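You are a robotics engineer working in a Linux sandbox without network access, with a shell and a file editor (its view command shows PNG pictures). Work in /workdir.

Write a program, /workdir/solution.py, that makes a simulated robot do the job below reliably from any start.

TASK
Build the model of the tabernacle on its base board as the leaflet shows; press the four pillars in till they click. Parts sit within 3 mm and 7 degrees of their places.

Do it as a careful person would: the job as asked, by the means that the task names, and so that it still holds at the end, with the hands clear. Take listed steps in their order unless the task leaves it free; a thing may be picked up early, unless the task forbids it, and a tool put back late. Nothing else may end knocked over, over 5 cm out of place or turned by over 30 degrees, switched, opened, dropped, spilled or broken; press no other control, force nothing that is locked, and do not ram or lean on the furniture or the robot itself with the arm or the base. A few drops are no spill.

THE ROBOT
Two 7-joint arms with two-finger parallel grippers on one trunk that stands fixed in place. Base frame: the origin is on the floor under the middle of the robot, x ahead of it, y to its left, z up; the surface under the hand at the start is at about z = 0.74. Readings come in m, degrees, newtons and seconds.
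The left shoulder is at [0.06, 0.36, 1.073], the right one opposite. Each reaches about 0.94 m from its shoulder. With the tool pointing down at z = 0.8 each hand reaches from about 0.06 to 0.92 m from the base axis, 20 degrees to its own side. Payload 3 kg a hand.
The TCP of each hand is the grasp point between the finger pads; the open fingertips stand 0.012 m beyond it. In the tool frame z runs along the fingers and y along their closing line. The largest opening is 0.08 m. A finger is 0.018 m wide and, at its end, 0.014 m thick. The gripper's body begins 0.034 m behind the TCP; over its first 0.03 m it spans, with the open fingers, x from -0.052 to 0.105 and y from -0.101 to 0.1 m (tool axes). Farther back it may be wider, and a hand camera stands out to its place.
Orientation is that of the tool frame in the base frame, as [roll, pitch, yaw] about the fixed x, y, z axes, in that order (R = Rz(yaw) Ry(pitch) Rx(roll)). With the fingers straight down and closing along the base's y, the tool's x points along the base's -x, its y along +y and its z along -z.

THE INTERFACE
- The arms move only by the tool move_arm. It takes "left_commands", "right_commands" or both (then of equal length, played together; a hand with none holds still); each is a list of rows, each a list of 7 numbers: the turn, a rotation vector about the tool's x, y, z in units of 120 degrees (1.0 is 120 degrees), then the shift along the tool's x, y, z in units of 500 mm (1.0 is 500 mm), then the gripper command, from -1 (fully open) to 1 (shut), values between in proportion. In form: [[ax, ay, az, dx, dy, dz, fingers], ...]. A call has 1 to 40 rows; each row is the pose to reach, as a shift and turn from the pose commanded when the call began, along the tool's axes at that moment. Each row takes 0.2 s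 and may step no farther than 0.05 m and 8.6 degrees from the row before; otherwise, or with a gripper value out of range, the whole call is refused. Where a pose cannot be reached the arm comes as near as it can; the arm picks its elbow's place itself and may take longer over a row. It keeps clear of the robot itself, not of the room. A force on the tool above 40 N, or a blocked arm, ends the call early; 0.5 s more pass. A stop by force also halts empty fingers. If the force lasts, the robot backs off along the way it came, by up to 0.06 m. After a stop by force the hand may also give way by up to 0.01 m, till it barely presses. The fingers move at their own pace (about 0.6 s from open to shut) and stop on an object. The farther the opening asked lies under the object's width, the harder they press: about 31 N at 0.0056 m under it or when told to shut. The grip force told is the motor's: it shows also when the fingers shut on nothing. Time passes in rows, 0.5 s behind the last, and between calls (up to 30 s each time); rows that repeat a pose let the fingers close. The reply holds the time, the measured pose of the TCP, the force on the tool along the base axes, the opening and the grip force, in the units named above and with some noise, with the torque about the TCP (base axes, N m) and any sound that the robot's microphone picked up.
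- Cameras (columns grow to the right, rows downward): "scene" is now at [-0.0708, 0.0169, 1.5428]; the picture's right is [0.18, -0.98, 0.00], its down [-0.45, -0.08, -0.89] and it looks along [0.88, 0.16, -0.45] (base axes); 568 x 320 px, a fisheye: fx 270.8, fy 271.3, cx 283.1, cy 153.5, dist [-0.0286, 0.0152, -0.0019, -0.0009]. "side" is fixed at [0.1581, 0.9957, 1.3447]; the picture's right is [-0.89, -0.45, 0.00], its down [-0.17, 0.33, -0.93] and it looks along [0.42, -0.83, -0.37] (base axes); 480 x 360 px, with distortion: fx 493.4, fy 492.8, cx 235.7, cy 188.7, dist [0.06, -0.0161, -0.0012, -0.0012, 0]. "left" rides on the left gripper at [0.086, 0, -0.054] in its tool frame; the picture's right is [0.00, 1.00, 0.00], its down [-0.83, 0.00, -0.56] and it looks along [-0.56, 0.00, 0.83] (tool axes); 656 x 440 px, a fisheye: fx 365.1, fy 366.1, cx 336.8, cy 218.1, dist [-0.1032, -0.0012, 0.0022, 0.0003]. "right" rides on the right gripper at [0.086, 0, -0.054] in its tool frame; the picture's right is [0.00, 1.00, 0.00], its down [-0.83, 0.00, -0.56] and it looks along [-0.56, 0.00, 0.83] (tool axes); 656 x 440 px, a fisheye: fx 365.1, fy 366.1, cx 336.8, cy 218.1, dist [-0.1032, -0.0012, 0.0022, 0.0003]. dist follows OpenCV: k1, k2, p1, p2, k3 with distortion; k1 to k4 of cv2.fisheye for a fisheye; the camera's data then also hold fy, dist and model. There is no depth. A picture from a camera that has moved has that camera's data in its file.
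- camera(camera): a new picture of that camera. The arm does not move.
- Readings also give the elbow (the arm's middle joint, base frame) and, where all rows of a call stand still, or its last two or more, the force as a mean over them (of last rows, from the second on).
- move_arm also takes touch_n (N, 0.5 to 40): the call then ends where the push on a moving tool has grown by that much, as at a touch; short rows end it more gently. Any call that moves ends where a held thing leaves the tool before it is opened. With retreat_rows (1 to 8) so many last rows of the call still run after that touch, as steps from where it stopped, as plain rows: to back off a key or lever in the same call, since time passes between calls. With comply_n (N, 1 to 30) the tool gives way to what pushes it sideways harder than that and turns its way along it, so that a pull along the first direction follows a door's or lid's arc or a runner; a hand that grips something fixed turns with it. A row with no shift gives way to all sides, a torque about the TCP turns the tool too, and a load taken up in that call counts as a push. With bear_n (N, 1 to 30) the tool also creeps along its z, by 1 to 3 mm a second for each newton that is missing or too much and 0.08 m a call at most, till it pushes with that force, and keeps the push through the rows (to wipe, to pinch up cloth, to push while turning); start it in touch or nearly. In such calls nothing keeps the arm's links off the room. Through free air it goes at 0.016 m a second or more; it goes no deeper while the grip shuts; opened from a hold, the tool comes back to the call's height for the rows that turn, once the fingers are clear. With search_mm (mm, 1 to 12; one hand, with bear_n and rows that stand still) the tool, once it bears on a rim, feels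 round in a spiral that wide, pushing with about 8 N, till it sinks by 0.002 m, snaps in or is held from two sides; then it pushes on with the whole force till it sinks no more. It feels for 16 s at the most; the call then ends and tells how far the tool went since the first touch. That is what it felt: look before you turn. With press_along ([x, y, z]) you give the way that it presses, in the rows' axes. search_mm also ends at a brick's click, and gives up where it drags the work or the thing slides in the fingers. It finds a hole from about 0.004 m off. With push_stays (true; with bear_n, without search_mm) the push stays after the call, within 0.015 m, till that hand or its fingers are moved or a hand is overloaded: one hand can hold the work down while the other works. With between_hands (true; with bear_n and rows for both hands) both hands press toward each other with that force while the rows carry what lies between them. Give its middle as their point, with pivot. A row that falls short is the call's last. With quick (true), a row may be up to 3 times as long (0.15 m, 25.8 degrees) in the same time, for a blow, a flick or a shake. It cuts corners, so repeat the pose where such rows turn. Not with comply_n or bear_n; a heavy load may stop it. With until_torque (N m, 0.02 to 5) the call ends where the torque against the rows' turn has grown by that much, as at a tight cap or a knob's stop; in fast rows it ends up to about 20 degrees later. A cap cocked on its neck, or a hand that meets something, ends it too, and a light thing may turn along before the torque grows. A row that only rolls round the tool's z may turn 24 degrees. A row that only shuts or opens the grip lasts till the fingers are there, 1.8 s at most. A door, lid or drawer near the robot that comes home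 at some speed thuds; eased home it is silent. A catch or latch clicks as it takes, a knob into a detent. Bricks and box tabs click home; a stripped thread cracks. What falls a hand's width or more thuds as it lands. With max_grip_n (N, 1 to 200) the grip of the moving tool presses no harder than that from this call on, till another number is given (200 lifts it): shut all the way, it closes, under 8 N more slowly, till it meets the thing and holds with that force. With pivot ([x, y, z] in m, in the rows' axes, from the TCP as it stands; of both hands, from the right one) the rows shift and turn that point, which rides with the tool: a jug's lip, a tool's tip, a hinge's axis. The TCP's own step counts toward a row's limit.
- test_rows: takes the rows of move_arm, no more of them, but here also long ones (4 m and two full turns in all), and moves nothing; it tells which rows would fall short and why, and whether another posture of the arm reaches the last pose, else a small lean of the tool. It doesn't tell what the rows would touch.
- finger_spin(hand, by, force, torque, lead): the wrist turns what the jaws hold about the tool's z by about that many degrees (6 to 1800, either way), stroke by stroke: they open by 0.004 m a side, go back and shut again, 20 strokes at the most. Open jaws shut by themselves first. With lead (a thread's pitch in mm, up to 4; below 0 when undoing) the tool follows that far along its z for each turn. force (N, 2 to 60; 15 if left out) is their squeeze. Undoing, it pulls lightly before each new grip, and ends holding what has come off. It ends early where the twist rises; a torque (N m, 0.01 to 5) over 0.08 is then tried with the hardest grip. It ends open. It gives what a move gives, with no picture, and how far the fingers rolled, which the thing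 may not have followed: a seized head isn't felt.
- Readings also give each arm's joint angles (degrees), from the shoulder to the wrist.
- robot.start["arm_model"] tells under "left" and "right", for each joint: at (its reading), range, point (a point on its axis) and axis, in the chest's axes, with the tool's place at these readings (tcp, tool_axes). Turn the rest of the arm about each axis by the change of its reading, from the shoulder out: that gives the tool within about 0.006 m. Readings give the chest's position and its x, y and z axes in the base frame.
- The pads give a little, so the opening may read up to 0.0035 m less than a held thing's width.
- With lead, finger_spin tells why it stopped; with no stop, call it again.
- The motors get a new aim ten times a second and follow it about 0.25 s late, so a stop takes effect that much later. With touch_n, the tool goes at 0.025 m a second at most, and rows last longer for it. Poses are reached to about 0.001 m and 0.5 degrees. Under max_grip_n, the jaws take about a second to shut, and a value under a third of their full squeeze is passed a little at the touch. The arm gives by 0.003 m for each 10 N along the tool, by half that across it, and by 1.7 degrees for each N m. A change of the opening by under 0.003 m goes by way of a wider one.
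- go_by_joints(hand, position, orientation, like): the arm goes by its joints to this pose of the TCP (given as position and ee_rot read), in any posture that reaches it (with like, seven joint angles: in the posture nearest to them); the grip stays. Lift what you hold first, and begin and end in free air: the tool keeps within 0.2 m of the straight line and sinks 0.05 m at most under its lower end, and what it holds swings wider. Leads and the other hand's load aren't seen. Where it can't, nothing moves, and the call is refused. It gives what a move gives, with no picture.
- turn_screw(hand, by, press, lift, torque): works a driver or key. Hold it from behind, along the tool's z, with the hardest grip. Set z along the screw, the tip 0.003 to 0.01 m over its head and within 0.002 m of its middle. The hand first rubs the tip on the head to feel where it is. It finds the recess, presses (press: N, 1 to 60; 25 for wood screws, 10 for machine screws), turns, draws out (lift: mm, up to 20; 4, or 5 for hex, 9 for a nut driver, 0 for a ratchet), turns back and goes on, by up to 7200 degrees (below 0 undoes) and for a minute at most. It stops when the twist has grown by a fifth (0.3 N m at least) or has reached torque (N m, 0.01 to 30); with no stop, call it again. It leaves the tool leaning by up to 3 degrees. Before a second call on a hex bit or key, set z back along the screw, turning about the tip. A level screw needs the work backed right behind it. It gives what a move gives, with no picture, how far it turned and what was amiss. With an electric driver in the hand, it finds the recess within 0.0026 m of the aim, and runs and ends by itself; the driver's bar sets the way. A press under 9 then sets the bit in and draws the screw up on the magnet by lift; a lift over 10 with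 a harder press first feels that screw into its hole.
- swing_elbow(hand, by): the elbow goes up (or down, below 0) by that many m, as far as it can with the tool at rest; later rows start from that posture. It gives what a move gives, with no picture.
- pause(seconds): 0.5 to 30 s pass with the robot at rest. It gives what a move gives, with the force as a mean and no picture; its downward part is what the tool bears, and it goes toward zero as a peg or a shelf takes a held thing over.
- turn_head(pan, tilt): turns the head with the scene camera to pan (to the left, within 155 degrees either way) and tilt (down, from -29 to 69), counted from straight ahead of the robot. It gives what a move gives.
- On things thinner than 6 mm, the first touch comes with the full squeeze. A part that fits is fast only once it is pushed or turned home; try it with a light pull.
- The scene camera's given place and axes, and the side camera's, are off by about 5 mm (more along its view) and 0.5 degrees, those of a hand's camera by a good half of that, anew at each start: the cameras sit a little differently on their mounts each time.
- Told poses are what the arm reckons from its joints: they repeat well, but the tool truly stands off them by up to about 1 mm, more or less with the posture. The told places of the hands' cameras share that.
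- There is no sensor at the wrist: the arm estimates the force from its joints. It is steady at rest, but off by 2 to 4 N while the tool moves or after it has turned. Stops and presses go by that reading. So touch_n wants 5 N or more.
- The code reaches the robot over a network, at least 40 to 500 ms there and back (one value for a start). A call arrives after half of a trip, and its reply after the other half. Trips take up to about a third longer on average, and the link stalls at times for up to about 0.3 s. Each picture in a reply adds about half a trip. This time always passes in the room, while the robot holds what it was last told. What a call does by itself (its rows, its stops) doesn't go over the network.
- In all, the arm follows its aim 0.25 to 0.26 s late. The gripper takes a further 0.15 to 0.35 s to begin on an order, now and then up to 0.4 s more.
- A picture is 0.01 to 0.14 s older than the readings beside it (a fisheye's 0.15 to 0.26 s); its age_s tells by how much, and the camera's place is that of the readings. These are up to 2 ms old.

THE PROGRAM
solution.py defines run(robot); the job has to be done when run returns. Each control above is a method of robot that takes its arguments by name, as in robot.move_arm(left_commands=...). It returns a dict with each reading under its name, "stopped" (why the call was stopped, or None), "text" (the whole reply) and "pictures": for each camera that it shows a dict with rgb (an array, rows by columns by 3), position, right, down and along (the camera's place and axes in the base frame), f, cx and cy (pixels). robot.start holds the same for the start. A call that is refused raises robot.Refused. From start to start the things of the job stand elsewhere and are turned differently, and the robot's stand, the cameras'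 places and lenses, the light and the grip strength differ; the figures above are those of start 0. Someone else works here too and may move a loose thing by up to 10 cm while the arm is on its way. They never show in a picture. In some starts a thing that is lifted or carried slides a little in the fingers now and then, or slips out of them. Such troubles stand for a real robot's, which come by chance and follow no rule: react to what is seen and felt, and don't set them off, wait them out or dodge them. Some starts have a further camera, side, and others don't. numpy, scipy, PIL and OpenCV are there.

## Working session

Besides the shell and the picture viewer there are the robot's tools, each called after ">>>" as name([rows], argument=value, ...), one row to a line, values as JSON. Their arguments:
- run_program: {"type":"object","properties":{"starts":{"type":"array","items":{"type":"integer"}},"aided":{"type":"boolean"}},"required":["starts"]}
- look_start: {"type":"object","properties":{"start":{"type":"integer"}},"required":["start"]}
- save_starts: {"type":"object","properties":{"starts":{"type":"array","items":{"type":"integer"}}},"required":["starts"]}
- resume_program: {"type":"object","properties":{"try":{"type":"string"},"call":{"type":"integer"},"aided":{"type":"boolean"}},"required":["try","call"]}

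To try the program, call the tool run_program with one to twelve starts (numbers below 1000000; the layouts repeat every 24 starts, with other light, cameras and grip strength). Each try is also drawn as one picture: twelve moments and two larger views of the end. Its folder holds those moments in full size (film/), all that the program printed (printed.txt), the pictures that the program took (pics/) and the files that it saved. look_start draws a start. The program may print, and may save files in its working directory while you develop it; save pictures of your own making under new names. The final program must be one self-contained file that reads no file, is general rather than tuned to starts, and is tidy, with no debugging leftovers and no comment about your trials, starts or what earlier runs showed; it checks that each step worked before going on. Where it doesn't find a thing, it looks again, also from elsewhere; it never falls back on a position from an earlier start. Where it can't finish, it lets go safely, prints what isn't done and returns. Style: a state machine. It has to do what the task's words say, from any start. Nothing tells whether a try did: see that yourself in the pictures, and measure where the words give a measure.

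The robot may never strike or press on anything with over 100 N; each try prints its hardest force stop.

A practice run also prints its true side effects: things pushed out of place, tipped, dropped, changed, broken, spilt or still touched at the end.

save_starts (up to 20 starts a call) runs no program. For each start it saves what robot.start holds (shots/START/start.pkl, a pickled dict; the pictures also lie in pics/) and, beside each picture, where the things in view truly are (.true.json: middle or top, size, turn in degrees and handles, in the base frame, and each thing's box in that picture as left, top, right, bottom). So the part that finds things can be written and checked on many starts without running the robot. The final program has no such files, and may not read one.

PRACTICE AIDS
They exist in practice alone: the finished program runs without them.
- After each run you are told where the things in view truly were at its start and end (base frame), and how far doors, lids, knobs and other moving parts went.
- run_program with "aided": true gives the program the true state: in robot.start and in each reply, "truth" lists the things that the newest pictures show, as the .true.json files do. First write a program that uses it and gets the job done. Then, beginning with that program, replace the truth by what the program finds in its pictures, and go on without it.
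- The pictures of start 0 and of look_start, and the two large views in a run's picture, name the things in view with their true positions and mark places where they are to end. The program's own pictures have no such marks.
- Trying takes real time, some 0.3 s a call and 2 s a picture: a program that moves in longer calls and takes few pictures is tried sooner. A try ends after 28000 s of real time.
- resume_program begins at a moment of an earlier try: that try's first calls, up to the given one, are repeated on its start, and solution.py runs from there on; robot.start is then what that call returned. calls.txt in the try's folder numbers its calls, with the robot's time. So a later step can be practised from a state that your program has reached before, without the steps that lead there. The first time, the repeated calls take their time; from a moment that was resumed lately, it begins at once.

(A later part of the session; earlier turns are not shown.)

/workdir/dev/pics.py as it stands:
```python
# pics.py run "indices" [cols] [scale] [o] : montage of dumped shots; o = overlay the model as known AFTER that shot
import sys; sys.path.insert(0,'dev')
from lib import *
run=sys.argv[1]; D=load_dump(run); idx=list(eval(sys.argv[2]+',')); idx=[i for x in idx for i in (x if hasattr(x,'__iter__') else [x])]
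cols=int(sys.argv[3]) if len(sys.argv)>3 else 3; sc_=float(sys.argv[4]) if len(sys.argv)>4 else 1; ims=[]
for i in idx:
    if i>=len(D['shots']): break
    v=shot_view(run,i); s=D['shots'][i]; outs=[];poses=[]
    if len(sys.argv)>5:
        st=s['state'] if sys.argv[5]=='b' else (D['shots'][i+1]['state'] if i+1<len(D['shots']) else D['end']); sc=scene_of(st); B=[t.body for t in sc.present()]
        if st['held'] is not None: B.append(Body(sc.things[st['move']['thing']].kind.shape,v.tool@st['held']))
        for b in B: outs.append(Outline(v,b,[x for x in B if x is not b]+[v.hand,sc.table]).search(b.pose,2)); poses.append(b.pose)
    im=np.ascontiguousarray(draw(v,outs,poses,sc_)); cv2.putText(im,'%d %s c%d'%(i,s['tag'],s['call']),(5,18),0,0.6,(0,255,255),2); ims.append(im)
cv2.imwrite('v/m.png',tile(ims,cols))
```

>>> run_program(starts=[140,141,142,143,144,145,146,147,148,149,150,151])

```text
start 140: the program ran to its end; ended at 1586 s after 1046 calls; force stops 0; side effects: none; picture: runs/040_start140/film.png
truly, at the start (base frame, m): model base board middle [0.731, -0.144, 0.755], turned -91.0 degrees; model ark middle [0.594, -0.105, 0.752], turned -75.0 degrees; winged ark lid middle [0.832, -0.428, 0.753], turned 109.0 degrees; incense altar middle [0.621, -0.24, 0.757], turned 75.0 degrees; showbread table middle [0.573, -0.554, 0.756], turned -6.0 degrees; seven-branched lampstand middle [0.631, -0.394, 0.764], turned -80.0 degrees; laver foot middle [0.566, -0.248, 0.753], turned -119.0 degrees; laver basin middle [0.768, -0.428, 0.749], turned -65.0 degrees; bronze altar middle [0.848, -0.534, 0.757], turned -66.0 degrees; fire grate middle [0.786, -0.503, 0.754], turned -143.0 degrees; end wall panel middle [0.655, 0.13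, 0.783], turned -81.0 degrees; short wall panel middle [0.586, 0.119, 0.783], turned -81.0 degrees; short wall panel middle [0.69, 0.135, 0.783], turned -81.0 degrees; long wall panel middle [0.621, 0.125, 0.783], turned -81.0 degrees; long wall panel middle [0.724, 0.14, 0.783], turned -81.0 degrees; purple veil panel middle [0.759, 0.145, 0.78], turned -81.0 degrees
truly, at the end (base frame, m): model base board middle [0.686, -0.144, 0.755], turned -91.0 degrees; model ark middle [0.689, -0.018, 0.767], turned -91.0 degrees; winged ark lid middle [0.689, -0.019, 0.786], turned 89.0 degrees; incense altar middle [0.687, -0.092, 0.772], turned 89.0 degrees; showbread table middle [0.706, -0.148, 0.771], turned 89.0 degrees; seven-branched lampstand middle [0.667, -0.148, 0.779], turned 89.0 degrees; laver foot middle [0.685, -0.241, 0.768], turned -136.0 degrees; laver basin middle [0.686, -0.241, 0.784], turned 116.0 degrees; bronze altar middle [0.684, -0.292, 0.772], turned -1.0 degrees; fire grate middle [0.685, -0.292, 0.792], turned -91.0 degrees; end wall panel middle [0.689, 0.02, 0.798], turned -1.0 degrees; short wall panel middle [0.735, -0.019, 0.798], turned -91.0 degrees; short wall panel middle [0.622, 0.139, 0.756], turned 100.0 degrees; long wall panel middle [0.733, -0.132, 0.798], turned -91.0 degrees; long wall panel middle [0.727, 0.13, 0.783], turned -80.0 degrees; purple veil panel middle [0.761, 0.136, 0.78], turned -80.0 degrees
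[716] the short wall left the hand
[787] a move ended early: the panel rack is not where it was
[801] a move ended early: the panel rack is not where it was
[858] a move ended early: the panel rack is not where it was
[1007] a move ended early: the short wall does not go in
[1037] a move ended early: the panel rack is not where it was
not done: short wall, long wall, red screen, purple veil
calls 1046 sim 1586 s real 1720 s open seats 4

start 141: the program ran to its end; ended at 1348 s after 1012 calls; force stops 0; side effects: none; picture: runs/040_start141/film.png
truly, at the start (base frame, m): model base board middle [0.759, -0.167, 0.755], turned -91.0 degrees; model ark middle [0.629, -0.315, 0.752], turned 137.0 degrees; winged ark lid middle [0.682, -0.452, 0.753], turned -155.0 degrees; incense altar middle [0.647, -0.113, 0.757], turned 80.0 degrees; showbread table middle [0.583, -0.071, 0.756], turned -62.0 degrees; seven-branched lampstand middle [0.799, -0.488, 0.764], turned -135.0 degrees; laver foot middle [0.624, -0.024, 0.753], turned -97.0 degrees; laver basin middle [0.613, -0.522, 0.749], turned -132.0 degrees; bronze altar middle [0.624, -0.192, 0.757], turned -163.0 degrees; fire grate middle [0.889, -0.481, 0.754], turned 179.0 degrees; end wall panel middle [0.704, 0.118, 0.783], turned -96.0 degrees; short wall panel middle [0.635, 0.125, 0.783], turned -96.0 degrees; short wall panel middle [0.739, 0.114, 0.783], turned -96.0 degrees; long wall panel middle [0.67, 0.121, 0.783], turned -96.0 degrees; long wall panel middle [0.774, 0.11, 0.783], turned -96.0 degrees; purple veil panel middle [0.809, 0.107, 0.78], turned -96.0 degrees
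truly, at the end (base frame, m): model base board middle [0.718, -0.166, 0.755], turned -91.0 degrees; model ark middle [0.72, -0.041, 0.767], turned 89.0 degrees; winged ark lid middle [0.72, -0.041, 0.786], turned 89.0 degrees; incense altar middle [0.718, -0.114, 0.772], turned 89.0 degrees; showbread table middle [0.738, -0.17, 0.771], turned -91.0 degrees; seven-branched lampstand middle [0.698, -0.17, 0.779], turned -91.0 degrees; laver foot middle [0.717, -0.263, 0.768], turned -113.0 degrees; laver basin middle [0.717, -0.264, 0.784], turned -72.0 degrees; bronze altar middle [0.717, -0.315, 0.772], turned 179.0 degrees; fire grate middle [0.717, -0.315, 0.792], turned 179.0 degrees; end wall panel middle [0.72, -0.002, 0.798], turned 179.0 degrees; short wall panel middle [0.766, -0.041, 0.798], turned -90.0 degrees; short wall panel middle [0.674, -0.04, 0.798], turned -91.0 degrees; long wall panel middle [0.764, -0.155, 0.798], turned -90.0 degrees; long wall panel middle [0.673, -0.154, 0.798], turned -91.0 degrees; purple veil panel middle [0.72, -0.084, 0.81], turned 179.0 degrees
calls 1012 sim 1348 s real 1538 s open seats 0

start 142: the program ran to its end; ended at 1405 s after 906 calls; force stops 0; side effects: none; picture: runs/040_start142/film.png
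truly, at the start (base frame, m): model base board middle [0.738, -0.17, 0.755], turned -90.0 degrees; model ark middle [0.591, -0.134, 0.752], turned 101.0 degrees; winged ark lid middle [0.652, -0.528, 0.753], turned -37.0 degrees; incense altar middle [0.618, -0.004, 0.757], turned 34.0 degrees; showbread table middle [0.576, -0.51, 0.756], turned 168.0 degrees; seven-branched lampstand middle [0.587, -0.062, 0.764], turned -90.0 degrees; laver foot middle [0.557, 0.021, 0.753], turned 159.0 degrees; laver basin middle [0.694, -0.414, 0.749], turned -13.0 degrees; bronze altar middle [0.71, -0.477, 0.757], turned 6.0 degrees; fire grate middle [0.586, -0.186, 0.754], turned 47.0 degrees; end wall panel middle [0.678, 0.115, 0.783], turned -80.0 degrees; short wall panel middle [0.609, 0.104, 0.783], turned -80.0 degrees; short wall panel middle [0.712, 0.121, 0.783], turned -80.0 degrees; long wall panel middle [0.643, 0.109, 0.783], turned -80.0 degrees; long wall panel middle [0.747, 0.127, 0.783], turned -80.0 degrees; purple veil panel middle [0.781, 0.133, 0.78], turned -80.0 degrees
truly, at the end (base frame, m): model base board middle [0.738, -0.17, 0.755], turned -90.0 degrees; model ark middle [0.737, -0.044, 0.767], turned 90.0 degrees; winged ark lid middle [0.738, -0.044, 0.786], turned 90.0 degrees; incense altar middle [0.738, -0.118, 0.772], turned 0.0 degrees; showbread table middle [0.758, -0.174, 0.771], turned -90.0 degrees; seven-branched lampstand middle [0.718, -0.175, 0.779], turned -90.0 degrees; laver foot middle [0.738, -0.267, 0.768], turned 143.0 degrees; laver basin middle [0.738, -0.268, 0.784], turned -44.0 degrees; bronze altar middle [0.739, -0.319, 0.772], turned 0.0 degrees; fire grate middle [0.739, -0.319, 0.792], turned 0.0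 degrees; end wall panel middle [0.737, -0.006, 0.798], turned -180.0 degrees; short wall panel middle [0.783, -0.044, 0.798], turned -90.0 degrees; short wall panel middle [0.691, -0.045, 0.798], turned -90.0 degrees; long wall panel middle [0.783, -0.158, 0.798], turned -90.0 degrees; long wall panel middle [0.692, -0.158, 0.798], turned -90.0 degrees; purple veil panel middle [0.737, -0.088, 0.81], turned -180.0 degrees
calls 906 sim 1405 s real 1608 s open seats 0

start 143: the program ran to its end; ended at 1308 s after 934 calls; force stops 0; side effects: none; picture: runs/040_start143/film.png
truly, at the start (base frame, m): model base board middle [0.806, -0.18, 0.755], turned -89.0 degrees; model ark middle [0.618, -0.195, 0.752], turned -20.0 degrees; winged ark lid middle [0.861, -0.5, 0.753], turned -13.0 degrees; incense altar middle [0.637, -0.002, 0.757], turned 153.0 degrees; showbread table middle [0.771, -0.425, 0.756], turned -58.0 degrees; seven-branched lampstand middle [0.734, -0.504, 0.764], turned 157.0 degrees; laver foot middle [0.61, 0.047, 0.753], turned -178.0 degrees; laver basin middle [0.799, -0.542, 0.749], turned -151.0 degrees; bronze altar middle [0.649, -0.3, 0.757], turned 43.0 degrees; fire grate middle [0.869, -0.408, 0.754], turned 120.0 degrees; end wall panel middle [0.731, 0.13, 0.783], turned -97.0 degrees; short wall panel middle [0.662, 0.139, 0.783], turned -97.0 degrees; short wall panel middle [0.766, 0.126, 0.783], turned -97.0 degrees; long wall panel middle [0.697, 0.134, 0.783], turned -97.0 degrees; long wall panel middle [0.801, 0.122, 0.783], turned -97.0 degrees; purple veil panel middle [0.836, 0.117, 0.78], turned -97.0 degrees
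truly, at the end (base frame, m): model base board middle [0.763, -0.181, 0.755], turned -89.0 degrees; model ark middle [0.76, -0.055, 0.767], turned -89.0 degrees; winged ark lid middle [0.761, -0.056, 0.786], turned -89.0 degrees; incense altar middle [0.762, -0.129, 0.772], turned 91.0 degrees; showbread table middle [0.783, -0.184, 0.771], turned -89.0 degrees; seven-branched lampstand middle [0.743, -0.186, 0.779], turned 91.0 degrees; laver foot middle [0.765, -0.278, 0.768], turned 169.0 degrees; laver basin middle [0.765, -0.278, 0.784], turned -118.0 degrees; bronze altar middle [0.766, -0.33, 0.772], turned 1.0 degrees; fire grate middle [0.766, -0.329, 0.792], turned 91.0 degrees; end wall panel middle [0.759, -0.017, 0.798], turned -179.0 degrees; short wall panel middle [0.806, -0.054, 0.798], turned -89.0 degrees; short wall panel middle [0.714, -0.056, 0.798], turned -89.0 degrees; long wall panel middle [0.809, -0.168, 0.798], turned -89.0 degrees; long wall panel middle [0.717, -0.17, 0.798], turned -89.0 degrees; purple veil panel middle [0.76, -0.099, 0.81], turned -179.0 degrees
calls 934 sim 1308 s real 1475 s open seats 0

start 144: the program ran to its end; ended at 1282 s after 942 calls; force stops 0; side effects: none; picture: runs/040_start144/film.png
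truly, at the start (base frame, m): model base board middle [0.755, -0.108, 0.755], turned -90.0 degrees; model ark middle [0.616, 0.153, 0.752], turned 39.0 degrees; winged ark lid middle [0.691, -0.37, 0.753], turned 150.0 degrees; incense altar middle [0.599, -0.239, 0.757], turned 27.0 degrees; showbread table middle [0.639, -0.458, 0.756], turned 73.0 degrees; seven-branched lampstand middle [0.576, -0.084, 0.764], turned -27.0 degrees; laver foot middle [0.928, 0.254, 0.753], turned 10.0 degrees; laver basin middle [0.763, -0.443, 0.749], turned -139.0 degrees; bronze altar middle [0.63, -0.169, 0.757], turned -167.0 degrees; fire grate middle [0.842, -0.477, 0.754], turned 120.0 degrees; end wall panel middle [0.771, 0.156, 0.783], turned -91.0 degrees; short wall panel middle [0.701, 0.157, 0.783], turned -91.0 degrees; short wall panel middle [0.806, 0.155, 0.783], turned -91.0 degrees; long wall panel middle [0.736, 0.156, 0.783], turned -91.0 degrees; long wall panel middle [0.841, 0.154, 0.783], turned -91.0 degrees; purple veil panel middle [0.876, 0.154, 0.78], turned -91.0 degrees
truly, at the end (base frame, m): model base board middle [0.713, -0.109, 0.755], turned -90.0 degrees; model ark middle [0.713, 0.016, 0.767], turned 90.0 degrees; winged ark lid middle [0.713, 0.016, 0.786], turned -90.0 degrees; incense altar middle [0.712, -0.057, 0.772], turned 90.0 degrees; showbread table middle [0.733, -0.113, 0.771], turned -90.0 degrees; seven-branched lampstand middle [0.693, -0.113, 0.779], turned -90.0 degrees; laver foot middle [0.713, -0.206, 0.768], turned 44.0 degrees; laver basin middle [0.714, -0.206, 0.784], turned -118.0 degrees; bronze altar middle [0.713, -0.258, 0.772], turned -180.0 degrees; fire grate middle [0.714, -0.258, 0.792], turned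 -180.0 degrees; end wall panel middle [0.713, 0.054, 0.798], turned -180.0 degrees; short wall panel middle [0.667, 0.016, 0.798], turned -90.0 degrees; short wall panel middle [0.758, 0.016, 0.798], turned -90.0 degrees; long wall panel middle [0.759, -0.097, 0.798], turned -90.0 degrees; long wall panel middle [0.667, -0.098, 0.798], turned -90.0 degrees; purple veil panel middle [0.713, -0.027, 0.81], turned 180.0 degrees
calls 942 sim 1282 s real 1508 s open seats 0

start 145: the program ran to its end; ended at 1478 s after 1172 calls; force stops 0; side effects: none; picture: runs/040_start145/film.png
truly, at the start (base frame, m): model base board middle [0.755, -0.158, 0.755], turned -90.0 degrees; model ark middle [0.623, -0.406, 0.752], turned 69.0 degrees; winged ark lid middle [0.629, -0.221, 0.753], turned 68.0 degrees; incense altar middle [0.624, -0.089, 0.757], turned -25.0 degrees; showbread table middle [0.816, -0.473, 0.756], turned 0.0 degrees; seven-branched lampstand middle [0.559, -0.164, 0.764], turned 136.0 degrees; laver foot middle [0.607, 0.053, 0.753], turned -48.0 degrees; laver basin middle [0.573, -0.538, 0.749], turned 21.0 degrees; bronze altar middle [0.742, -0.488, 0.757], turned 162.0 degrees; fire grate middle [0.769, -0.41, 0.754], turned -142.0 degrees; end wall panel middle [0.738, 0.125, 0.783], turned -98.0 degrees; short wall panel middle [0.668, 0.134, 0.783], turned -98.0 degrees; short wall panel middle [0.772, 0.12, 0.783], turned -98.0 degrees; long wall panel middle [0.703, 0.129, 0.783], turned -98.0 degrees; long wall panel middle [0.807, 0.115, 0.783], turned -98.0 degrees; purple veil panel middle [0.842, 0.111, 0.78], turned -98.0 degrees
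truly, at the end (base frame, m): model base board middle [0.754, -0.158, 0.755], turned -90.0 degrees; model ark middle [0.755, -0.032, 0.767], turned 90.0 degrees; winged ark lid middle [0.755, -0.032, 0.786], turned 89.0 degrees; incense altar middle [0.755, -0.106, 0.772], turned 0.0 degrees; showbread table middle [0.774, -0.162, 0.771], turned 90.0 degrees; seven-branched lampstand middle [0.735, -0.162, 0.779], turned 90.0 degrees; laver foot middle [0.754, -0.255, 0.768], turned -109.0 degrees; laver basin middle [0.754, -0.254, 0.784], turned 51.0 degrees; bronze altar middle [0.754, -0.307, 0.772], turned 180.0 degrees; fire grate middle [0.755, -0.307, 0.792], turned -90.0 degrees; end wall panel middle [0.643, 0.138, 0.783], turned -98.0 degrees; short wall panel middle [0.574, 0.152, 0.783], turned -98.0 degrees; short wall panel middle [0.677, 0.134, 0.783], turned -98.0 degrees; long wall panel middle [0.608, 0.144, 0.783], turned -98.0 degrees; long wall panel middle [0.712, 0.129, 0.783], turned -98.0 degrees; purple veil panel middle [0.744, 0.124, 0.781], turned -98.0 degrees
[693] a move ended early: the short wall does not go in
[819] a move ended early: the short wall does not go in
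[935] a move ended early: the short wall does not go in
[1049] a move ended early: the short wall does not go in
[1167] a move ended early: the short wall does not go in
not done: short wall, long wall, end wall, short wall, long wall, red screen, purple veil
calls 1172 sim 1478 s real 1910 s open seats 7

start 146: the program ran to its end; ended at 1146 s after 851 calls; force stops 0; side effects: none; picture: runs/040_start146/film.png
truly, at the start (base frame, m): model base board middle [0.798, -0.198, 0.755], turned -89.0 degrees; model ark middle [0.621, -0.156, 0.752], turned 151.0 degrees; winged ark lid middle [0.657, -0.102, 0.753], turned 94.0 degrees; incense altar middle [0.669, -0.306, 0.757], turned -87.0 degrees; showbread table middle [0.627, -0.258, 0.756], turned -177.0 degrees; seven-branched lampstand middle [0.682, -0.037, 0.764], turned 55.0 degrees; laver foot middle [0.625, -0.012, 0.753], turned 116.0 degrees; laver basin middle [0.805, -0.58, 0.749], turned -13.0 degrees; bronze altar middle [0.796, -0.472, 0.757], turned 134.0 degrees; fire grate middle [0.676, -0.532, 0.754], turned -80.0 degrees; end wall panel middle [0.731, 0.081, 0.783], turned -83.0 degrees; short wall panel middle [0.662, 0.073, 0.783], turned -83.0 degrees; short wall panel middle [0.766, 0.085, 0.783], turned -83.0 degrees; long wall panel middle [0.697, 0.077, 0.783], turned -83.0 degrees; long wall panel middle [0.801, 0.089, 0.783], turned -83.0 degrees; purple veil panel middle [0.836, 0.093, 0.78], turned -83.0 degrees
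truly, at the end (base frame, m): model base board middle [0.779, -0.198, 0.755], turned -88.0 degrees; model ark middle [0.775, -0.072, 0.767], turned -88.0 degrees; winged ark lid middle [0.776, -0.072, 0.786], turned 92.0 degrees; incense altar middle [0.777, -0.146, 0.772], turned 2.0 degrees; showbread table middle [0.799, -0.201, 0.771], turned -88.0 degrees; seven-branched lampstand middle [0.759, -0.203, 0.779], turned 92.0 degrees; laver foot middle [0.782, -0.295, 0.768], turned 43.0 degrees; laver basin middle [0.782, -0.294, 0.784], turned 5.0 degrees; bronze altar middle [0.783, -0.346, 0.772], turned -178.0 degrees; fire grate middle [0.784, -0.346, 0.792], turned -88.0 degrees; end wall panel middle [0.774, -0.034, 0.798], turned -178.0 degrees; short wall panel middle [0.821, -0.071, 0.798], turned -88.0 degrees; short wall panel middle [0.729, -0.074, 0.798], turned -88.0 degrees; long wall panel middle [0.824, -0.184, 0.798], turned -88.0 degrees; long wall panel middle [0.732, -0.188, 0.798], turned -88.0 degrees; purple veil panel middle [0.776, -0.116, 0.81], turned -178.0 degrees
calls 851 sim 1146 s real 1131 s open seats 0

start 147: the program ran to its end; ended at 1209 s after 887 calls; force stops 0; side effects: none; picture: runs/040_start147/film.png
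truly, at the start (base frame, m): model base board middle [0.796, -0.106, 0.755], turned -92.0 degrees; model ark middle [0.62, 0.137, 0.752], turned 15.0 degrees; winged ark lid middle [0.837, -0.418, 0.753], turned -101.0 degrees; incense altar middle [0.664, 0.026, 0.757], turned 160.0 degrees; showbread table middle [0.647, -0.06, 0.756], turned -85.0 degrees; seven-branched lampstand middle [0.639, -0.189, 0.764], turned 26.0 degrees; laver foot middle [0.664, -0.114, 0.753], turned -74.0 degrees; laver basin middle [0.679, -0.484, 0.749], turned -1.0 degrees; bronze altar middle [0.785, -0.36, 0.757], turned -65.0 degrees; fire grate middle [0.743, -0.436, 0.754], turned -19.0 degrees; end wall panel middle [0.749, 0.193, 0.783], turned -90.0 degrees; short wall panel middle [0.679, 0.193, 0.783], turned -90.0 degrees; short wall panel middle [0.784, 0.193, 0.783], turned -90.0 degrees; long wall panel middle [0.714, 0.193, 0.783], turned -90.0 degrees; long wall panel middle [0.819, 0.194, 0.783], turned -90.0 degrees; purple veil panel middle [0.854, 0.194, 0.78], turned -90.0 degrees
truly, at the end (base frame, m): model base board middle [0.755, -0.106, 0.755], turned -92.0 degrees; model ark middle [0.759, 0.02, 0.767], turned -92.0 degrees; winged ark lid middle [0.759, 0.019, 0.786], turned -92.0 degrees; incense altar middle [0.757, -0.054, 0.772], turned 178.0 degrees; showbread table middle [0.776, -0.11, 0.771], turned -92.0 degrees; seven-branched lampstand middle [0.735, -0.109, 0.779], turned 89.0 degrees; laver foot middle [0.753, -0.203, 0.768], turned -75.0 degrees; laver basin middle [0.753, -0.202, 0.784], turned 27.0 degrees; bronze altar middle [0.751, -0.254, 0.772], turned -2.0 degrees; fire grate middle [0.752, -0.254, 0.792], turned -2.0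 degrees; end wall panel middle [0.76, 0.058, 0.798], turned 178.0 degrees; short wall panel middle [0.713, 0.021, 0.798], turned -92.0 degrees; short wall panel middle [0.805, 0.019, 0.798], turned -92.0 degrees; long wall panel middle [0.802, -0.095, 0.798], turned -92.0 degrees; long wall panel middle [0.71, -0.093, 0.798], turned 89.0 degrees; purple veil panel middle [0.757, -0.024, 0.81], turned -2.0 degrees
calls 887 sim 1209 s real 1436 s open seats 0

start 148: the program ran to its end; ended at 1415 s after 960 calls; force stops 0; side effects: none; picture: runs/040_start148/film.png
truly, at the start (base frame, m): model base board middle [0.756, -0.157, 0.755], turned -87.0 degrees; model ark middle [0.623, -0.259, 0.752], turned 168.0 degrees; winged ark lid middle [0.603, -0.118, 0.753], turned 15.0 degrees; incense altar middle [0.611, -0.163, 0.757], turned 75.0 degrees; showbread table middle [0.628, -0.008, 0.756], turned 56.0 degrees; seven-branched lampstand middle [0.705, -0.427, 0.764], turned -96.0 degrees; laver foot middle [0.545, 0.126, 0.753], turned 84.0 degrees; laver basin middle [0.842, -0.535, 0.749], turned -110.0 degrees; bronze altar middle [0.804, -0.385, 0.757], turned -13.0 degrees; fire grate middle [0.79, -0.523, 0.754], turned -98.0 degrees; end wall panel middle [0.677, 0.138, 0.783], turned -93.0 degrees; short wall panel middle [0.607, 0.142, 0.783], turned -93.0 degrees; short wall panel middle [0.712, 0.136, 0.783], turned -93.0 degrees; long wall panel middle [0.642, 0.14, 0.783], turned -93.0 degrees; long wall panel middle [0.747, 0.134, 0.783], turned -93.0 degrees; purple veil panel middle [0.782, 0.132, 0.78], turned -93.0 degrees
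truly, at the end (base frame, m): model base board middle [0.714, -0.157, 0.755], turned -87.0 degrees; model ark middle [0.707, -0.032, 0.767], turned -87.0 degrees; winged ark lid middle [0.707, -0.032, 0.786], turned 93.0 degrees; incense altar middle [0.711, -0.106, 0.772], turned 93.0 degrees; showbread table middle [0.735, -0.16, 0.771], turned 93.0 degrees; seven-branched lampstand middle [0.695, -0.163, 0.779], turned -87.0 degrees; laver foot middle [0.72, -0.254, 0.768], turned 42.0 degrees; laver basin middle [0.721, -0.253, 0.784], turned -91.0 degrees; bronze altar middle [0.723, -0.305, 0.772], turned 3.0 degrees; fire grate middle [0.724, -0.305, 0.792], turned -87.0 degrees; end wall panel middle [0.704, 0.007, 0.798], turned -177.0 degrees; short wall panel middle [0.753, -0.029, 0.798], turned -86.0 degrees; short wall panel middle [0.661, -0.035, 0.798], turned -87.0 degrees; long wall panel middle [0.759, -0.142, 0.798], turned -87.0 degrees; long wall panel middle [0.667, -0.148, 0.798], turned -86.0 degrees; purple veil panel middle [0.71, -0.075, 0.81], turned -176.0 degrees
[227] the ark left the hand
[433] the ark lid is not where it was
calls 960 sim 1415 s real 1611 s open seats 0

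start 149: the program ran to its end; ended at 1316 s after 956 calls; force stops 0; side effects: none; picture: runs/040_start149/film.png
truly, at the start (base frame, m): model base board middle [0.755, -0.211, 0.755], turned -93.0 degrees; model ark middle [0.603, -0.189, 0.752], turned -154.0 degrees; winged ark lid middle [0.74, -0.521, 0.753], turned 118.0 degrees; incense altar middle [0.625, -0.296, 0.757], turned 81.0 degrees; showbread table middle [0.631, -0.119, 0.756], turned -108.0 degrees; seven-branched lampstand middle [0.627, -0.372, 0.764], turned -156.0 degrees; laver foot middle [0.668, 0.147, 0.753], turned -50.0 degrees; laver basin middle [0.842, -0.564, 0.749], turned 161.0 degrees; bronze altar middle [0.777, -0.459, 0.757], turned 78.0 degrees; fire grate middle [0.583, -0.603, 0.754], turned -104.0 degrees; end wall panel middle [0.638, 0.069, 0.783], turned -93.0 degrees; short wall panel middle [0.568, 0.073, 0.783], turned -93.0 degrees; short wall panel middle [0.673, 0.067, 0.783], turned -93.0 degrees; long wall panel middle [0.603, 0.071, 0.783], turned -93.0 degrees; long wall panel middle [0.708, 0.065, 0.783], turned -93.0 degrees; purple veil panel middle [0.743, 0.063, 0.78], turned -93.0 degrees
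truly, at the end (base frame, m): model base board middle [0.714, -0.211, 0.755], turned -92.0 degrees; model ark middle [0.72, -0.085, 0.767], turned -92.0 degrees; winged ark lid middle [0.72, -0.086, 0.786], turned -92.0 degrees; incense altar middle [0.716, -0.159, 0.772], turned 88.0 degrees; showbread table middle [0.734, -0.215, 0.771], turned -92.0 degrees; seven-branched lampstand middle [0.694, -0.214, 0.779], turned -92.0 degrees; laver foot middle [0.711, -0.308, 0.768], turned -37.0 degrees; laver basin middle [0.711, -0.307, 0.784], turned 156.0 degrees; bronze altar middle [0.709, -0.359, 0.772], turned 88.0 degrees; fire grate middle [0.709, -0.359, 0.792], turned -92.0 degrees; end wall panel middle [0.721, -0.047, 0.798], turned 178.0 degrees; short wall panel middle [0.673, -0.084, 0.798], turned -92.0 degrees; short wall panel middle [0.765, -0.087, 0.798], turned -93.0 degrees; long wall panel middle [0.761, -0.2, 0.798], turned -92.0 degrees; long wall panel middle [0.669, -0.197, 0.798], turned -92.0 degrees; purple veil panel middle [0.717, -0.129, 0.81], turned -2.0 degrees
[100] the bronze altar left the hand
calls 956 sim 1316 s real 1592 s open seats 0

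start 150: the program ran to its end; ended at 1417 s after 954 calls; force stops 0; side effects: none; picture: runs/040_start150/film.png
truly, at the start (base frame, m): model base board middle [0.751, -0.101, 0.755], turned -89.0 degrees; model ark middle [0.573, 0.118, 0.752], turned 168.0 degrees; winged ark lid middle [0.629, -0.492, 0.753], turned 132.0 degrees; incense altar middle [0.644, -0.245, 0.757], turned -139.0 degrees; showbread table middle [0.631, -0.097, 0.756], turned 54.0 degrees; seven-branched lampstand middle [0.805, -0.372, 0.764], turned 52.0 degrees; laver foot middle [0.578, -0.032, 0.753], turned -114.0 degrees; laver basin middle [0.93, -0.441, 0.749], turned 121.0 degrees; bronze altar middle [0.711, -0.351, 0.757], turned 82.0 degrees; fire grate middle [0.562, -0.198, 0.754], turned -165.0 degrees; end wall panel middle [0.716, 0.161, 0.783], turned -83.0 degrees; short wall panel middle [0.647, 0.153, 0.783], turned -83.0 degrees; short wall panel middle [0.751, 0.165, 0.783], turned -83.0 degrees; long wall panel middle [0.681, 0.157, 0.783], turned -83.0 degrees; long wall panel middle [0.785, 0.17, 0.783], turned -83.0 degrees; purple veil panel middle [0.82, 0.174, 0.78], turned -83.0 degrees
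truly, at the end (base frame, m): model base board middle [0.709, -0.102, 0.755], turned -88.0 degrees; model ark middle [0.704, 0.025, 0.767], turned -88.0 degrees; winged ark lid middle [0.704, 0.025, 0.786], turned -88.0 degrees; incense altar middle [0.707, -0.05, 0.772], turned -89.0 degrees; showbread table middle [0.729, -0.105, 0.771], turned 92.0 degrees; seven-branched lampstand middle [0.689, -0.106, 0.779], turned 92.0 degrees; laver foot middle [0.712, -0.198, 0.768], turned -129.0 degrees; laver basin middle [0.712, -0.198, 0.784], turned 37.0 degrees; bronze altar middle [0.714, -0.25, 0.772], turned 92.0 degrees; fire grate middle [0.714, -0.25, 0.792], turned -178.0 degrees; end wall panel middle [0.703, 0.062, 0.798], turned -178.0 degrees; short wall panel middle [0.659, 0.023, 0.798], turned -88.0 degrees; short wall panel middle [0.751, 0.025, 0.798], turned -88.0 degrees; long wall panel middle [0.754, -0.088, 0.798], turned -88.0 degrees; long wall panel middle [0.662, -0.092, 0.798], turned -88.0 degrees; purple veil panel middle [0.706, -0.02, 0.81], turned -178.0 degrees
calls 954 sim 1417 s real 1559 s open seats 0

start 151: the program ran to its end; ended at 1370 s after 923 calls; force stops 0; side effects: none; picture: runs/040_start151/film.png
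truly, at the start (base frame, m): model base board middle [0.755, -0.208, 0.755], turned -90.0 degrees; model ark middle [0.616, -0.199, 0.752], turned 67.0 degrees; winged ark lid middle [0.785, -0.426, 0.753], turned 18.0 degrees; incense altar middle [0.612, -0.426, 0.757], turned -148.0 degrees; showbread table middle [0.59, -0.347, 0.756], turned 127.0 degrees; seven-branched lampstand middle [0.588, -0.029, 0.764], turned 44.0 degrees; laver foot middle [0.703, -0.003, 0.753], turned 87.0 degrees; laver basin middle [0.704, -0.587, 0.749], turned -4.0 degrees; bronze altar middle [0.793, -0.568, 0.757], turned 81.0 degrees; fire grate middle [0.607, -0.483, 0.754], turned -94.0 degrees; end wall panel middle [0.708, 0.081, 0.783], turned -84.0 degrees; short wall panel middle [0.638, 0.073, 0.783], turned -84.0 degrees; short wall panel middle [0.743, 0.084, 0.783], turned -84.0 degrees; long wall panel middle [0.673, 0.077, 0.783], turned -84.0 degrees; long wall panel middle [0.778, 0.088, 0.783], turned -84.0 degrees; purple veil panel middle [0.812, 0.092, 0.78], turned -84.0 degrees
truly, at the end (base frame, m): model base board middle [0.713, -0.207, 0.755], turned -89.0 degrees; model ark middle [0.712, -0.081, 0.767], turned 91.0 degrees; winged ark lid middle [0.712, -0.082, 0.786], turned 91.0 degrees; incense altar middle [0.712, -0.155, 0.772], turned -89.0 degrees; showbread table middle [0.733, -0.211, 0.771], turned 91.0 degrees; seven-branched lampstand middle [0.693, -0.211, 0.779], turned 91.0 degrees; laver foot middle [0.715, -0.304, 0.768], turned 75.0 degrees; laver basin middle [0.715, -0.303, 0.784], turned 43.0 degrees; bronze altar middle [0.715, -0.356, 0.772], turned 91.0 degrees; fire grate middle [0.716, -0.355, 0.792], turned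 -89.0 degrees; end wall panel middle [0.711, -0.043, 0.798], turned -179.0 degrees; short wall panel middle [0.666, -0.081, 0.798], turned -89.0 degrees; short wall panel middle [0.758, -0.08, 0.798], turned -89.0 degrees; long wall panel middle [0.759, -0.194, 0.798], turned -89.0 degrees; long wall panel middle [0.667, -0.195, 0.798], turned -89.0 degrees; purple veil panel middle [0.755, 0.086, 0.781], turned -83.0 degrees
[803] the long wall left the hand
[845] the long wall left the hand
[920] the purple veil does not stand as it was seen
[920] no way is found to fit the red screen
not done: red screen, purple veil
calls 923 sim 1370 s real 1659 s open seats 2
```

```bash
cd /workdir; python3 dev/lg.py 040_start145 480 1200 2>&1 | cut -c1-900 | head -30; echo; python3 dev/lg.py 040_start140 600 1100 2>&1 | cut -c1-700 | head -30; echo; python3 dev/lg.py 040_start151 700 1000 2>&1 | cut -c1-500
```

```text
 [-0.5 0.3 14.3] [0.4 0.5 6.5] <call 489 heard: snap> [-0.1 0.9 -0.7]
494 right pillar seat cost 0.0 slant 0 [0.1 -0.2 14.2] <call 520 touch heard: snap> [0.4 0.9 0]
525 left long wall SLIDE cost 3.0 slant 0
544 right short wall seat cost 4.4 slant 10 [0.9 -0.3 14.4] [1.1 -1.3 12.6] [0.3 -0.5 13.7] [0 -2.3 12.8] [-0.1 -0.2 13.2] [0.4 1.3 13.] [-0.2 -0.1 13.] [1. -0.2 12.8] [0.3 0.4 13.3] [-0.5 0.1 12.8] [0.5 0.1 13.4] [0.3 -2.6 13.2] [-0.1 0.5 13.3] [0.6 2.5 13.2] [-0.3 0.4 13.1] [0.6 -2.3 12.9] [-0.3 0.6 13.1] [-0.5 1.6 12.6] [0.3 0.3 13.3] [-0.3 -1.5 12.6] [-0.1 -0.1 13.3] [0.9 1.5 12.8] !!SETBACK a move ended early: the short wall does not go in RECOVER693 [0.4 0.3 12.9] [0.3 -0.4 12.6] [-0.2 0 13.4] [0.5 -2.4 11.7] [0.2 -0.4 12.6] [0.5 1.3 12.6] [-0.1 -0.8 12.7] [0.9 -0.1 12.1] [-0.5 0.5 12.5] [0 -2.6 10.9] [0.8 1.9 12.6] [-0.2 -0.1 12.7] [0.7 -3.1 11.1] [-0.4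 1.2 12.3] [-0.2 -1.8 12.] [0.1 -0.2 12.6] [0.7 1.3 12.2] !!SETBACK a move ended early: the short wall does not go in RECOVER819 [-0.3 -0.4 10.6] [0.7 -0.1 6.] [0.4 -1.2 6.] [0.3 1.8 5.7] [1.6 -0.2 6.2] [-1.2 0.5 5.8] [-0.4 -2.2 5.9

 [-0.3 -0.4 13.5] [0.5 0.4 -0.6]
628 right long wall seat cost 0.6 slant 0 [0.1 0.1 13.1] [0.6 -0.2 0.2]
661 left end wall seat cost 0.7 slant 0 [-0.1 0.7 13.1] [0.1 -0.6 1.5]
699 left short wall seat cost 0.7 slant 0 !!SETBACK the short wall left the hand RECOVER716 SEARCH718
734 right short wall ASIDE cost 6.3 slant 25 [-0.1 -0.1 10.6] [0.1 0.1 10.7] [0.2 0.4 11.6] [0.1 -1. 10.8] [0 -0.2 11.1] [0.3 1.6 1.1] !!SETBACK a move ended early: the panel rack is not where it was RECOVER787 [0.4 0 11.5] [0.1 0.1 0.5] !!SETBACK a move ended early: the panel rack is not where it was RECOVER801 [0.3 0 10.7] [-0.3 0.4 10.6] [0.5 -0.8 10.3] [0 -0.2 11.] [0.1 1.6 9.3] [-0.1 -1. 11.] [0.9 0.6 9.6] !!SETBACK a move ended early: the panel rack is not where it was RECOVER858 [-0.4 -0.2 10.6] [0.5 0.2 9.1] [-0.4 -0.2 10.6] [0.3 -0.7 9.6] [0.1 -0.4 10.7] [0 1.4 9.5] [1. 0.4 10.7] [-0.6 0 10.4] [0.4 0.6 10.8] [0.5 -1.5 10] [0.3 -0.3 11.1] [-0.1 2.7 9.5] [0 0 11.2] [1. -0.9 9.8] [-0.4

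 [0.6 -0.1 0.3]
709 right end wall seat cost 0.1 slant 0 [0.7 -0.3 12.7] [-0.2 0.2 0.9]
743 left short wall seat cost 0.0 slant 0 [0.1 -0.1 12.7] [0.5 -0.2 0.2]
782 right long wall seat cost 1.8 slant 5 !!SETBACK the long wall left the hand RECOVER803 SEARCH805
827 right long wall seat cost 2.4 slant 5 <call 845 stopped in row 6 (right hand): the held thing left the tool; the commanded pose i> !!SETBACK the long wall left the hand RECOVER845 SEARCH847
871 right long wall seat cost 4.5 slant 5 [0.1 -0.3 12.8] [0.4 0 0.3]
912 left purple veil seat cost 4.5 slant 15 !!SETBACK the purple veil does not stand as it was seen !!SETBACK no way is found to fit the red screen
```

```bash
cd /workdir; export OMP_NUM_THREADS=1 OPENBLAS_NUM_THREADS=1; grep -n "CHOOSE call 544" -A75 runs/040_start145/log.txt | cut -c1-150; grep -n "SLIDE\|ASIDE" runs/040_start145/log.txt | cut -c1-200
```

```text
553:CHOOSE call 544 t 776
554-  => right short wall seat cost 4.4 slant 10 open 5/19 at [577.7 145.8 745.8] to [801.2 -32.7 760.8] (0s)
555-APPROACH call 544 t 776
556-   pic 95 call 551
557-   fit panel rack  r5 q0.80 [ 0.9 -1.   0.2] [-0.  -0.  -0.2] n166
558-   fit short wall hand r2 q0.80 [-0.3 -0.  -0.5] [-0.1 -0.   0.3] n105
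559-   fit short wall hand r2 q0.80 [-0.3 -0.1 -0.5] [-0.  -0.   0.2] n108
560-   fit short wall hand r2 q0.28 [-0.6 -0.2 -0.1] [ 0.1 -0.   0.5] n109
561-   fit short wall hand r2 q0.26 [-0.5  0.2 -0.1] [-0.1 -0.  -0.1] n134
562-   fit long wall hand r2 q0.60 [1.2 0.1 0.1] [-0.6 -0.  -0.2] n104
563-   fit long wall hand r2 q0.60 [1.2 0.1 0.1] [-0.5 -0.  -0.2] n104
564-   fit long wall hand r2 q0.24 [-0.1 -0.1 -0. ] [-0.2  0.  -0. ] n109
565-   fit long wall hand r2 q0.28 [ 0.9  0.1 -0. ] [-0.8 -0.  -0. ] n105
566-GRASP call 551 t 787
567-   pic 96 call 555
568-   fit panel rack  r2 q0.74 [-0.1  0.   0.2] [-0.1 -0.   0. ] n163
569-   fit short wall hand r2 q0.84 [-1.  -0.3  0. ] [-0.1  0.   0. ] n115
570-   shut 4.6 for 4.5
571-LIFT call 560 t 798
572-   pic 97 call 563
573-   fit panel rack hand r4 q0.82 [ 0.1  0.1 -0.1] [0.  0.3 0.1] n159
574-   fit panel rack hand r4 q0.17 [ 1.2 -2.5 -0.2] [-0.  -3.2 -0.2] n162
575-   planks x -2.0 z 3.7 tilt 0.0
576-CARRY call 563 t 801
577-   pic 98 call 568
578-   fit base board  r2 q0.91 [ 0.1 -0.3  0.4] [-0.1  0.  -0. ] n395
579-   planks x 0.0 z 0.0 tilt 0.0
580-ALIGN call 568 t 807
581-   feel -> [ 0.9 -0.3 14.4] F [0.1 0.5 5.1] gap 4.6
582-   pic 99 call 572
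583-   fit base board  r2 q0.86 [ 0.1 -0.2  0.4] [-0.1 -0.1  0. ] n447
584-   planks x 0.0 z 0.0 tilt 0.0
585-INSERT call 572 t 814
586-   call 578 move_arm stopped: stopped in row 4 (right hand): the force on the tool changed by as much as was asked; the 
587-   call 579 move_arm stopped: stopped in row 4 (right hand): the force on the tool changed by as much as was asked; the 
588-   feel -> [ 1.1 -1.3 12.6] F [-2.   0.   0.6] gap 4.6
589-   pic 100 call 581
590-   fit base board  r2 q0.84 [-0.   0.  -0.1] [-0.1 -0.1 -0. ] n462
591-   planks x 1.4 z 1.2 tilt 0.0
592-ALIGN call 582 t 826
593-   feel -> [ 0.3 -0.5 13.7] F [ 0.1 -1.   2.1] gap 4.6
594-   pic 101 call 586
595-   fit base board  r2 q0.85 [ 0.1 -0.  -0.1] [ 0.  0. -0.] n461
596-   planks x 0.0 z 0.0 tilt 0.0
597-INSERT call 586 t 829
598-   call 591 move_arm stopped: stopped in row 4 (right hand): the force on the tool changed by as much as was asked; the 
599-   call 592 move_arm stopped: stopped in row 4 (right hand): the force on the tool changed by as much as was asked; the 
600-   call 593 move_arm stopped: stopped in row 3 (right hand): the force on the tool changed by as much as was asked; the 
601-   call 594 move_arm stopped: stopped in row 3 (right hand): the force on the tool changed by as much as was asked; the 
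602-   feel -> [-0.  -2.3 12.8] F [-0.4 -0.6 -0.7] gap 4.6
603-   pic 102 call 596
604-   fit base board  r2 q0.83 [-0.2  0.1 -0. ] [-0. -0.  0.] n475
605-   planks x 0.0 z 0.0 tilt 0.0
606-ALIGN call 597 t 842
607-   feel -> [-0.1 -0.2 13.2] F [1.3 1.1 1.4] gap 4.6
608-   pic 103 call 601
609-   fit base board  r2 q0.85 [ 0.2 -0.3  0.2] [-0. -0. -0.] n456
610-   planks x 0.0 z 0.0 tilt 0.0
611-INSERT call 601 t 846
612-   call 603 move_arm stopped: stopped in row 4 (right hand): the force on the tool changed by as much as was asked; the 
613-   feel -> [ 0.4  1.3 13. ] F [-0.3 -0.5 -0.8] gap 4.6
614-   pic 104 call 605
615-   fit base board  r2 q0.84 [-0.3  0.1 -0.1] [-0.  0.  0.] n454
616-   planks none
617-ALIGN call 606 t 852
618-   feel -> [-0.2 -0.1 13. ] F [ 1.  -0.8  1.6] gap 4.6
619-   pic 105 call 610
620-   fit base board  r2 q0.86 [0.4 0.  0.1] [-0.  0.  0.] n453
621-   planks none
622-INSERT call 610 t 855
623-   call 613 move_arm stopped: stopped in row 4 (right hand): the force on the tool changed by as much as was asked; the 
624-   feel -> [ 1.  -0.2 12.8] F [-0.4 -0.7 -0.6] gap 4.6
625-   pic 106 call 615
626-   fit base board  r2 q0.85 [-0.4  0.2 -0.1] [-0. -0.  0.] n464
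627-   planks none
628-ALIGN call 616 t 862
323:  => right pillar SLIDE cost 2.6 slant 5 open 14/36 at [ 625.6 -348.1  742.4] to [ 646.6 -384.5  742.4] (23s)
335:SLIDE call 359 t 520
529:  => left long wall SLIDE cost 3.0 slant 0 open 5/19 at [703.2 129.5 745.5] to [611.7 141.6 745.6] (0s)
550:SLIDE call 539 t 764
```

```bash
cd /workdir; export OMP_NUM_THREADS=1 OPENBLAS_NUM_THREADS=1; python3 dev/pics.py 040_start145 "96,97,100,104" 2 1.2 o; grep -n "def by_planks" -A45 src/c_edges.py
```

```text
201:def by_planks(view, wall, others, inertia):
202-    """The pose of a wall, seen edge on, at which the joints of its planks and its lower corner lie on lines in the picture.
203-
204-    The wall is only moved in its own plane, and only if that explains the picture better by more than the inertia.
205-    """
206-    def at(image, points):
207-        return sample(image, view.project(apply(wall.pose, points * MM)))
208-
209-    (half, _, top), eye = wall.shape.high / MM, apply(inverse(wall.pose), view.eye) / MM
210-    outward = np.array([np.sign(eye[0]), 0, 0])
211-    corner = max([outward * (half - 0.2) + 10 * UP, outward * (half - 4.4)], key=lambda point: outward @ unit(point - eye))
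212-    marks = np.r_[np.linspace(-half, half, round(half / 6.25) + 1).clip(0.8 - half)[:, None] * outward + top * UP, [corner]]
213-    sights = apply(wall.pose, (marks[:, None] + np.outer((-3, 0, 3, 7), outward)) * MM).reshape(-1, 3) - view.eye
214-    depth, paint = cast(view.eye, unit(sights), others)[:2]
215-    weights = 1.0 * (depth > np.linalg.norm(sights, axis=1)).reshape(-1, 4).all(1)
216-    weights[-1] *= 4 * (outward @ eye > half + 5 and PAINT['gold'] not in paint[-4:])
217-
218-    along, drop, tilt = (a.reshape(-1, 1) for a in np.mgrid[-6:6:61j, -4:18:89j, -4:4:17j])
219-    (x, _, z), pivot = marks.T, top - 15
220-    points = np.stack([x + along + np.radians(tilt) * (z - pivot), 0 * x * drop, z - drop - np.radians(tilt) * x], -1)
221-    logs = np.log(cv2.GaussianBlur(view.rgb, (0, 0), 0.7) + 20)
222-    slopes = np.linalg.norm(np.dstack([cv2.Sobel(logs, -1, k, 1 - k) / 8 for k in (0, 1)]), axis=2)
223-    lines = cv2.GaussianBlur(slopes, (0, 0), 1.3)
224-    plain = np.percentile(at(lines, np.linspace(marks[0], marks[-2], 200)), 40) + 0.002
225-    between = np.minimum(*(at(lines, points + side * 6 * outward) for side in SIGNS))
226-    seen = np.log(np.clip(at(lines, points) / np.maximum(between, plain), 1, 12))
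227-    gold = np.float32(tint(view.rgb) @ TINTS[PAINT['gold']])
228-    level = max(0.2, np.median(at(gold, outward * half + np.outer(range(18, 40), UP))))
229-    inside, outside = (np.clip(2.5 * at(gold, points[:, -1] + side * 1.3 * outward) / level - 0.9, 0, 1) for side in SIGNS)
230-    seen[:, -1] *= inside * (1 - outside)
231-
232-    odd = (0.6 * np.log(1 + (along / 1.2) ** 2 + (drop / 0.6) ** 2) + 0.8 * np.log(1 + (tilt / 0.6) ** 2)).ravel()
233-    best = np.argmax(seen @ weights - odd - inertia * (odd > 1e-6))
234-    if (seen[best] > 0.5) @ weights < 0.45 * (weights.sum() + 1):
235-        return wall.pose
236-    return wall.pose @ spot_on(along[best, 0], 0, pivot - drop[best, 0]) @ turn('y', tilt[best, 0]) @ spot_on(0, 0, -pivot)
237-
238-
239-def pad_edges(view, picture, reach):
240-    """Where the picture shows the open fingers' dark pads meet their light backs, and the directions across those edges."""
241-    pixels, along, outward = (view.project(apply(view.tool, PAD_EDGES + offset * MM)) for offset in (0, PAD_ALONG, PAD_OUTWARD))
242-    across = unit(along - pixels) @ np.array([[0.0, 1.0], [-1.0, 0.0]])
243-    across *= np.sign(np.sum(across * (outward - pixels), 1))[:, None]
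244-    steps = np.arange(-reach, reach + 0.1, 0.2)
245-    line = pixels[:, None] + steps[:, None] * across[:, None]
246-    rise = sample(picture, line + across[:, None]) - sample(picture, line - across[:, None])
```

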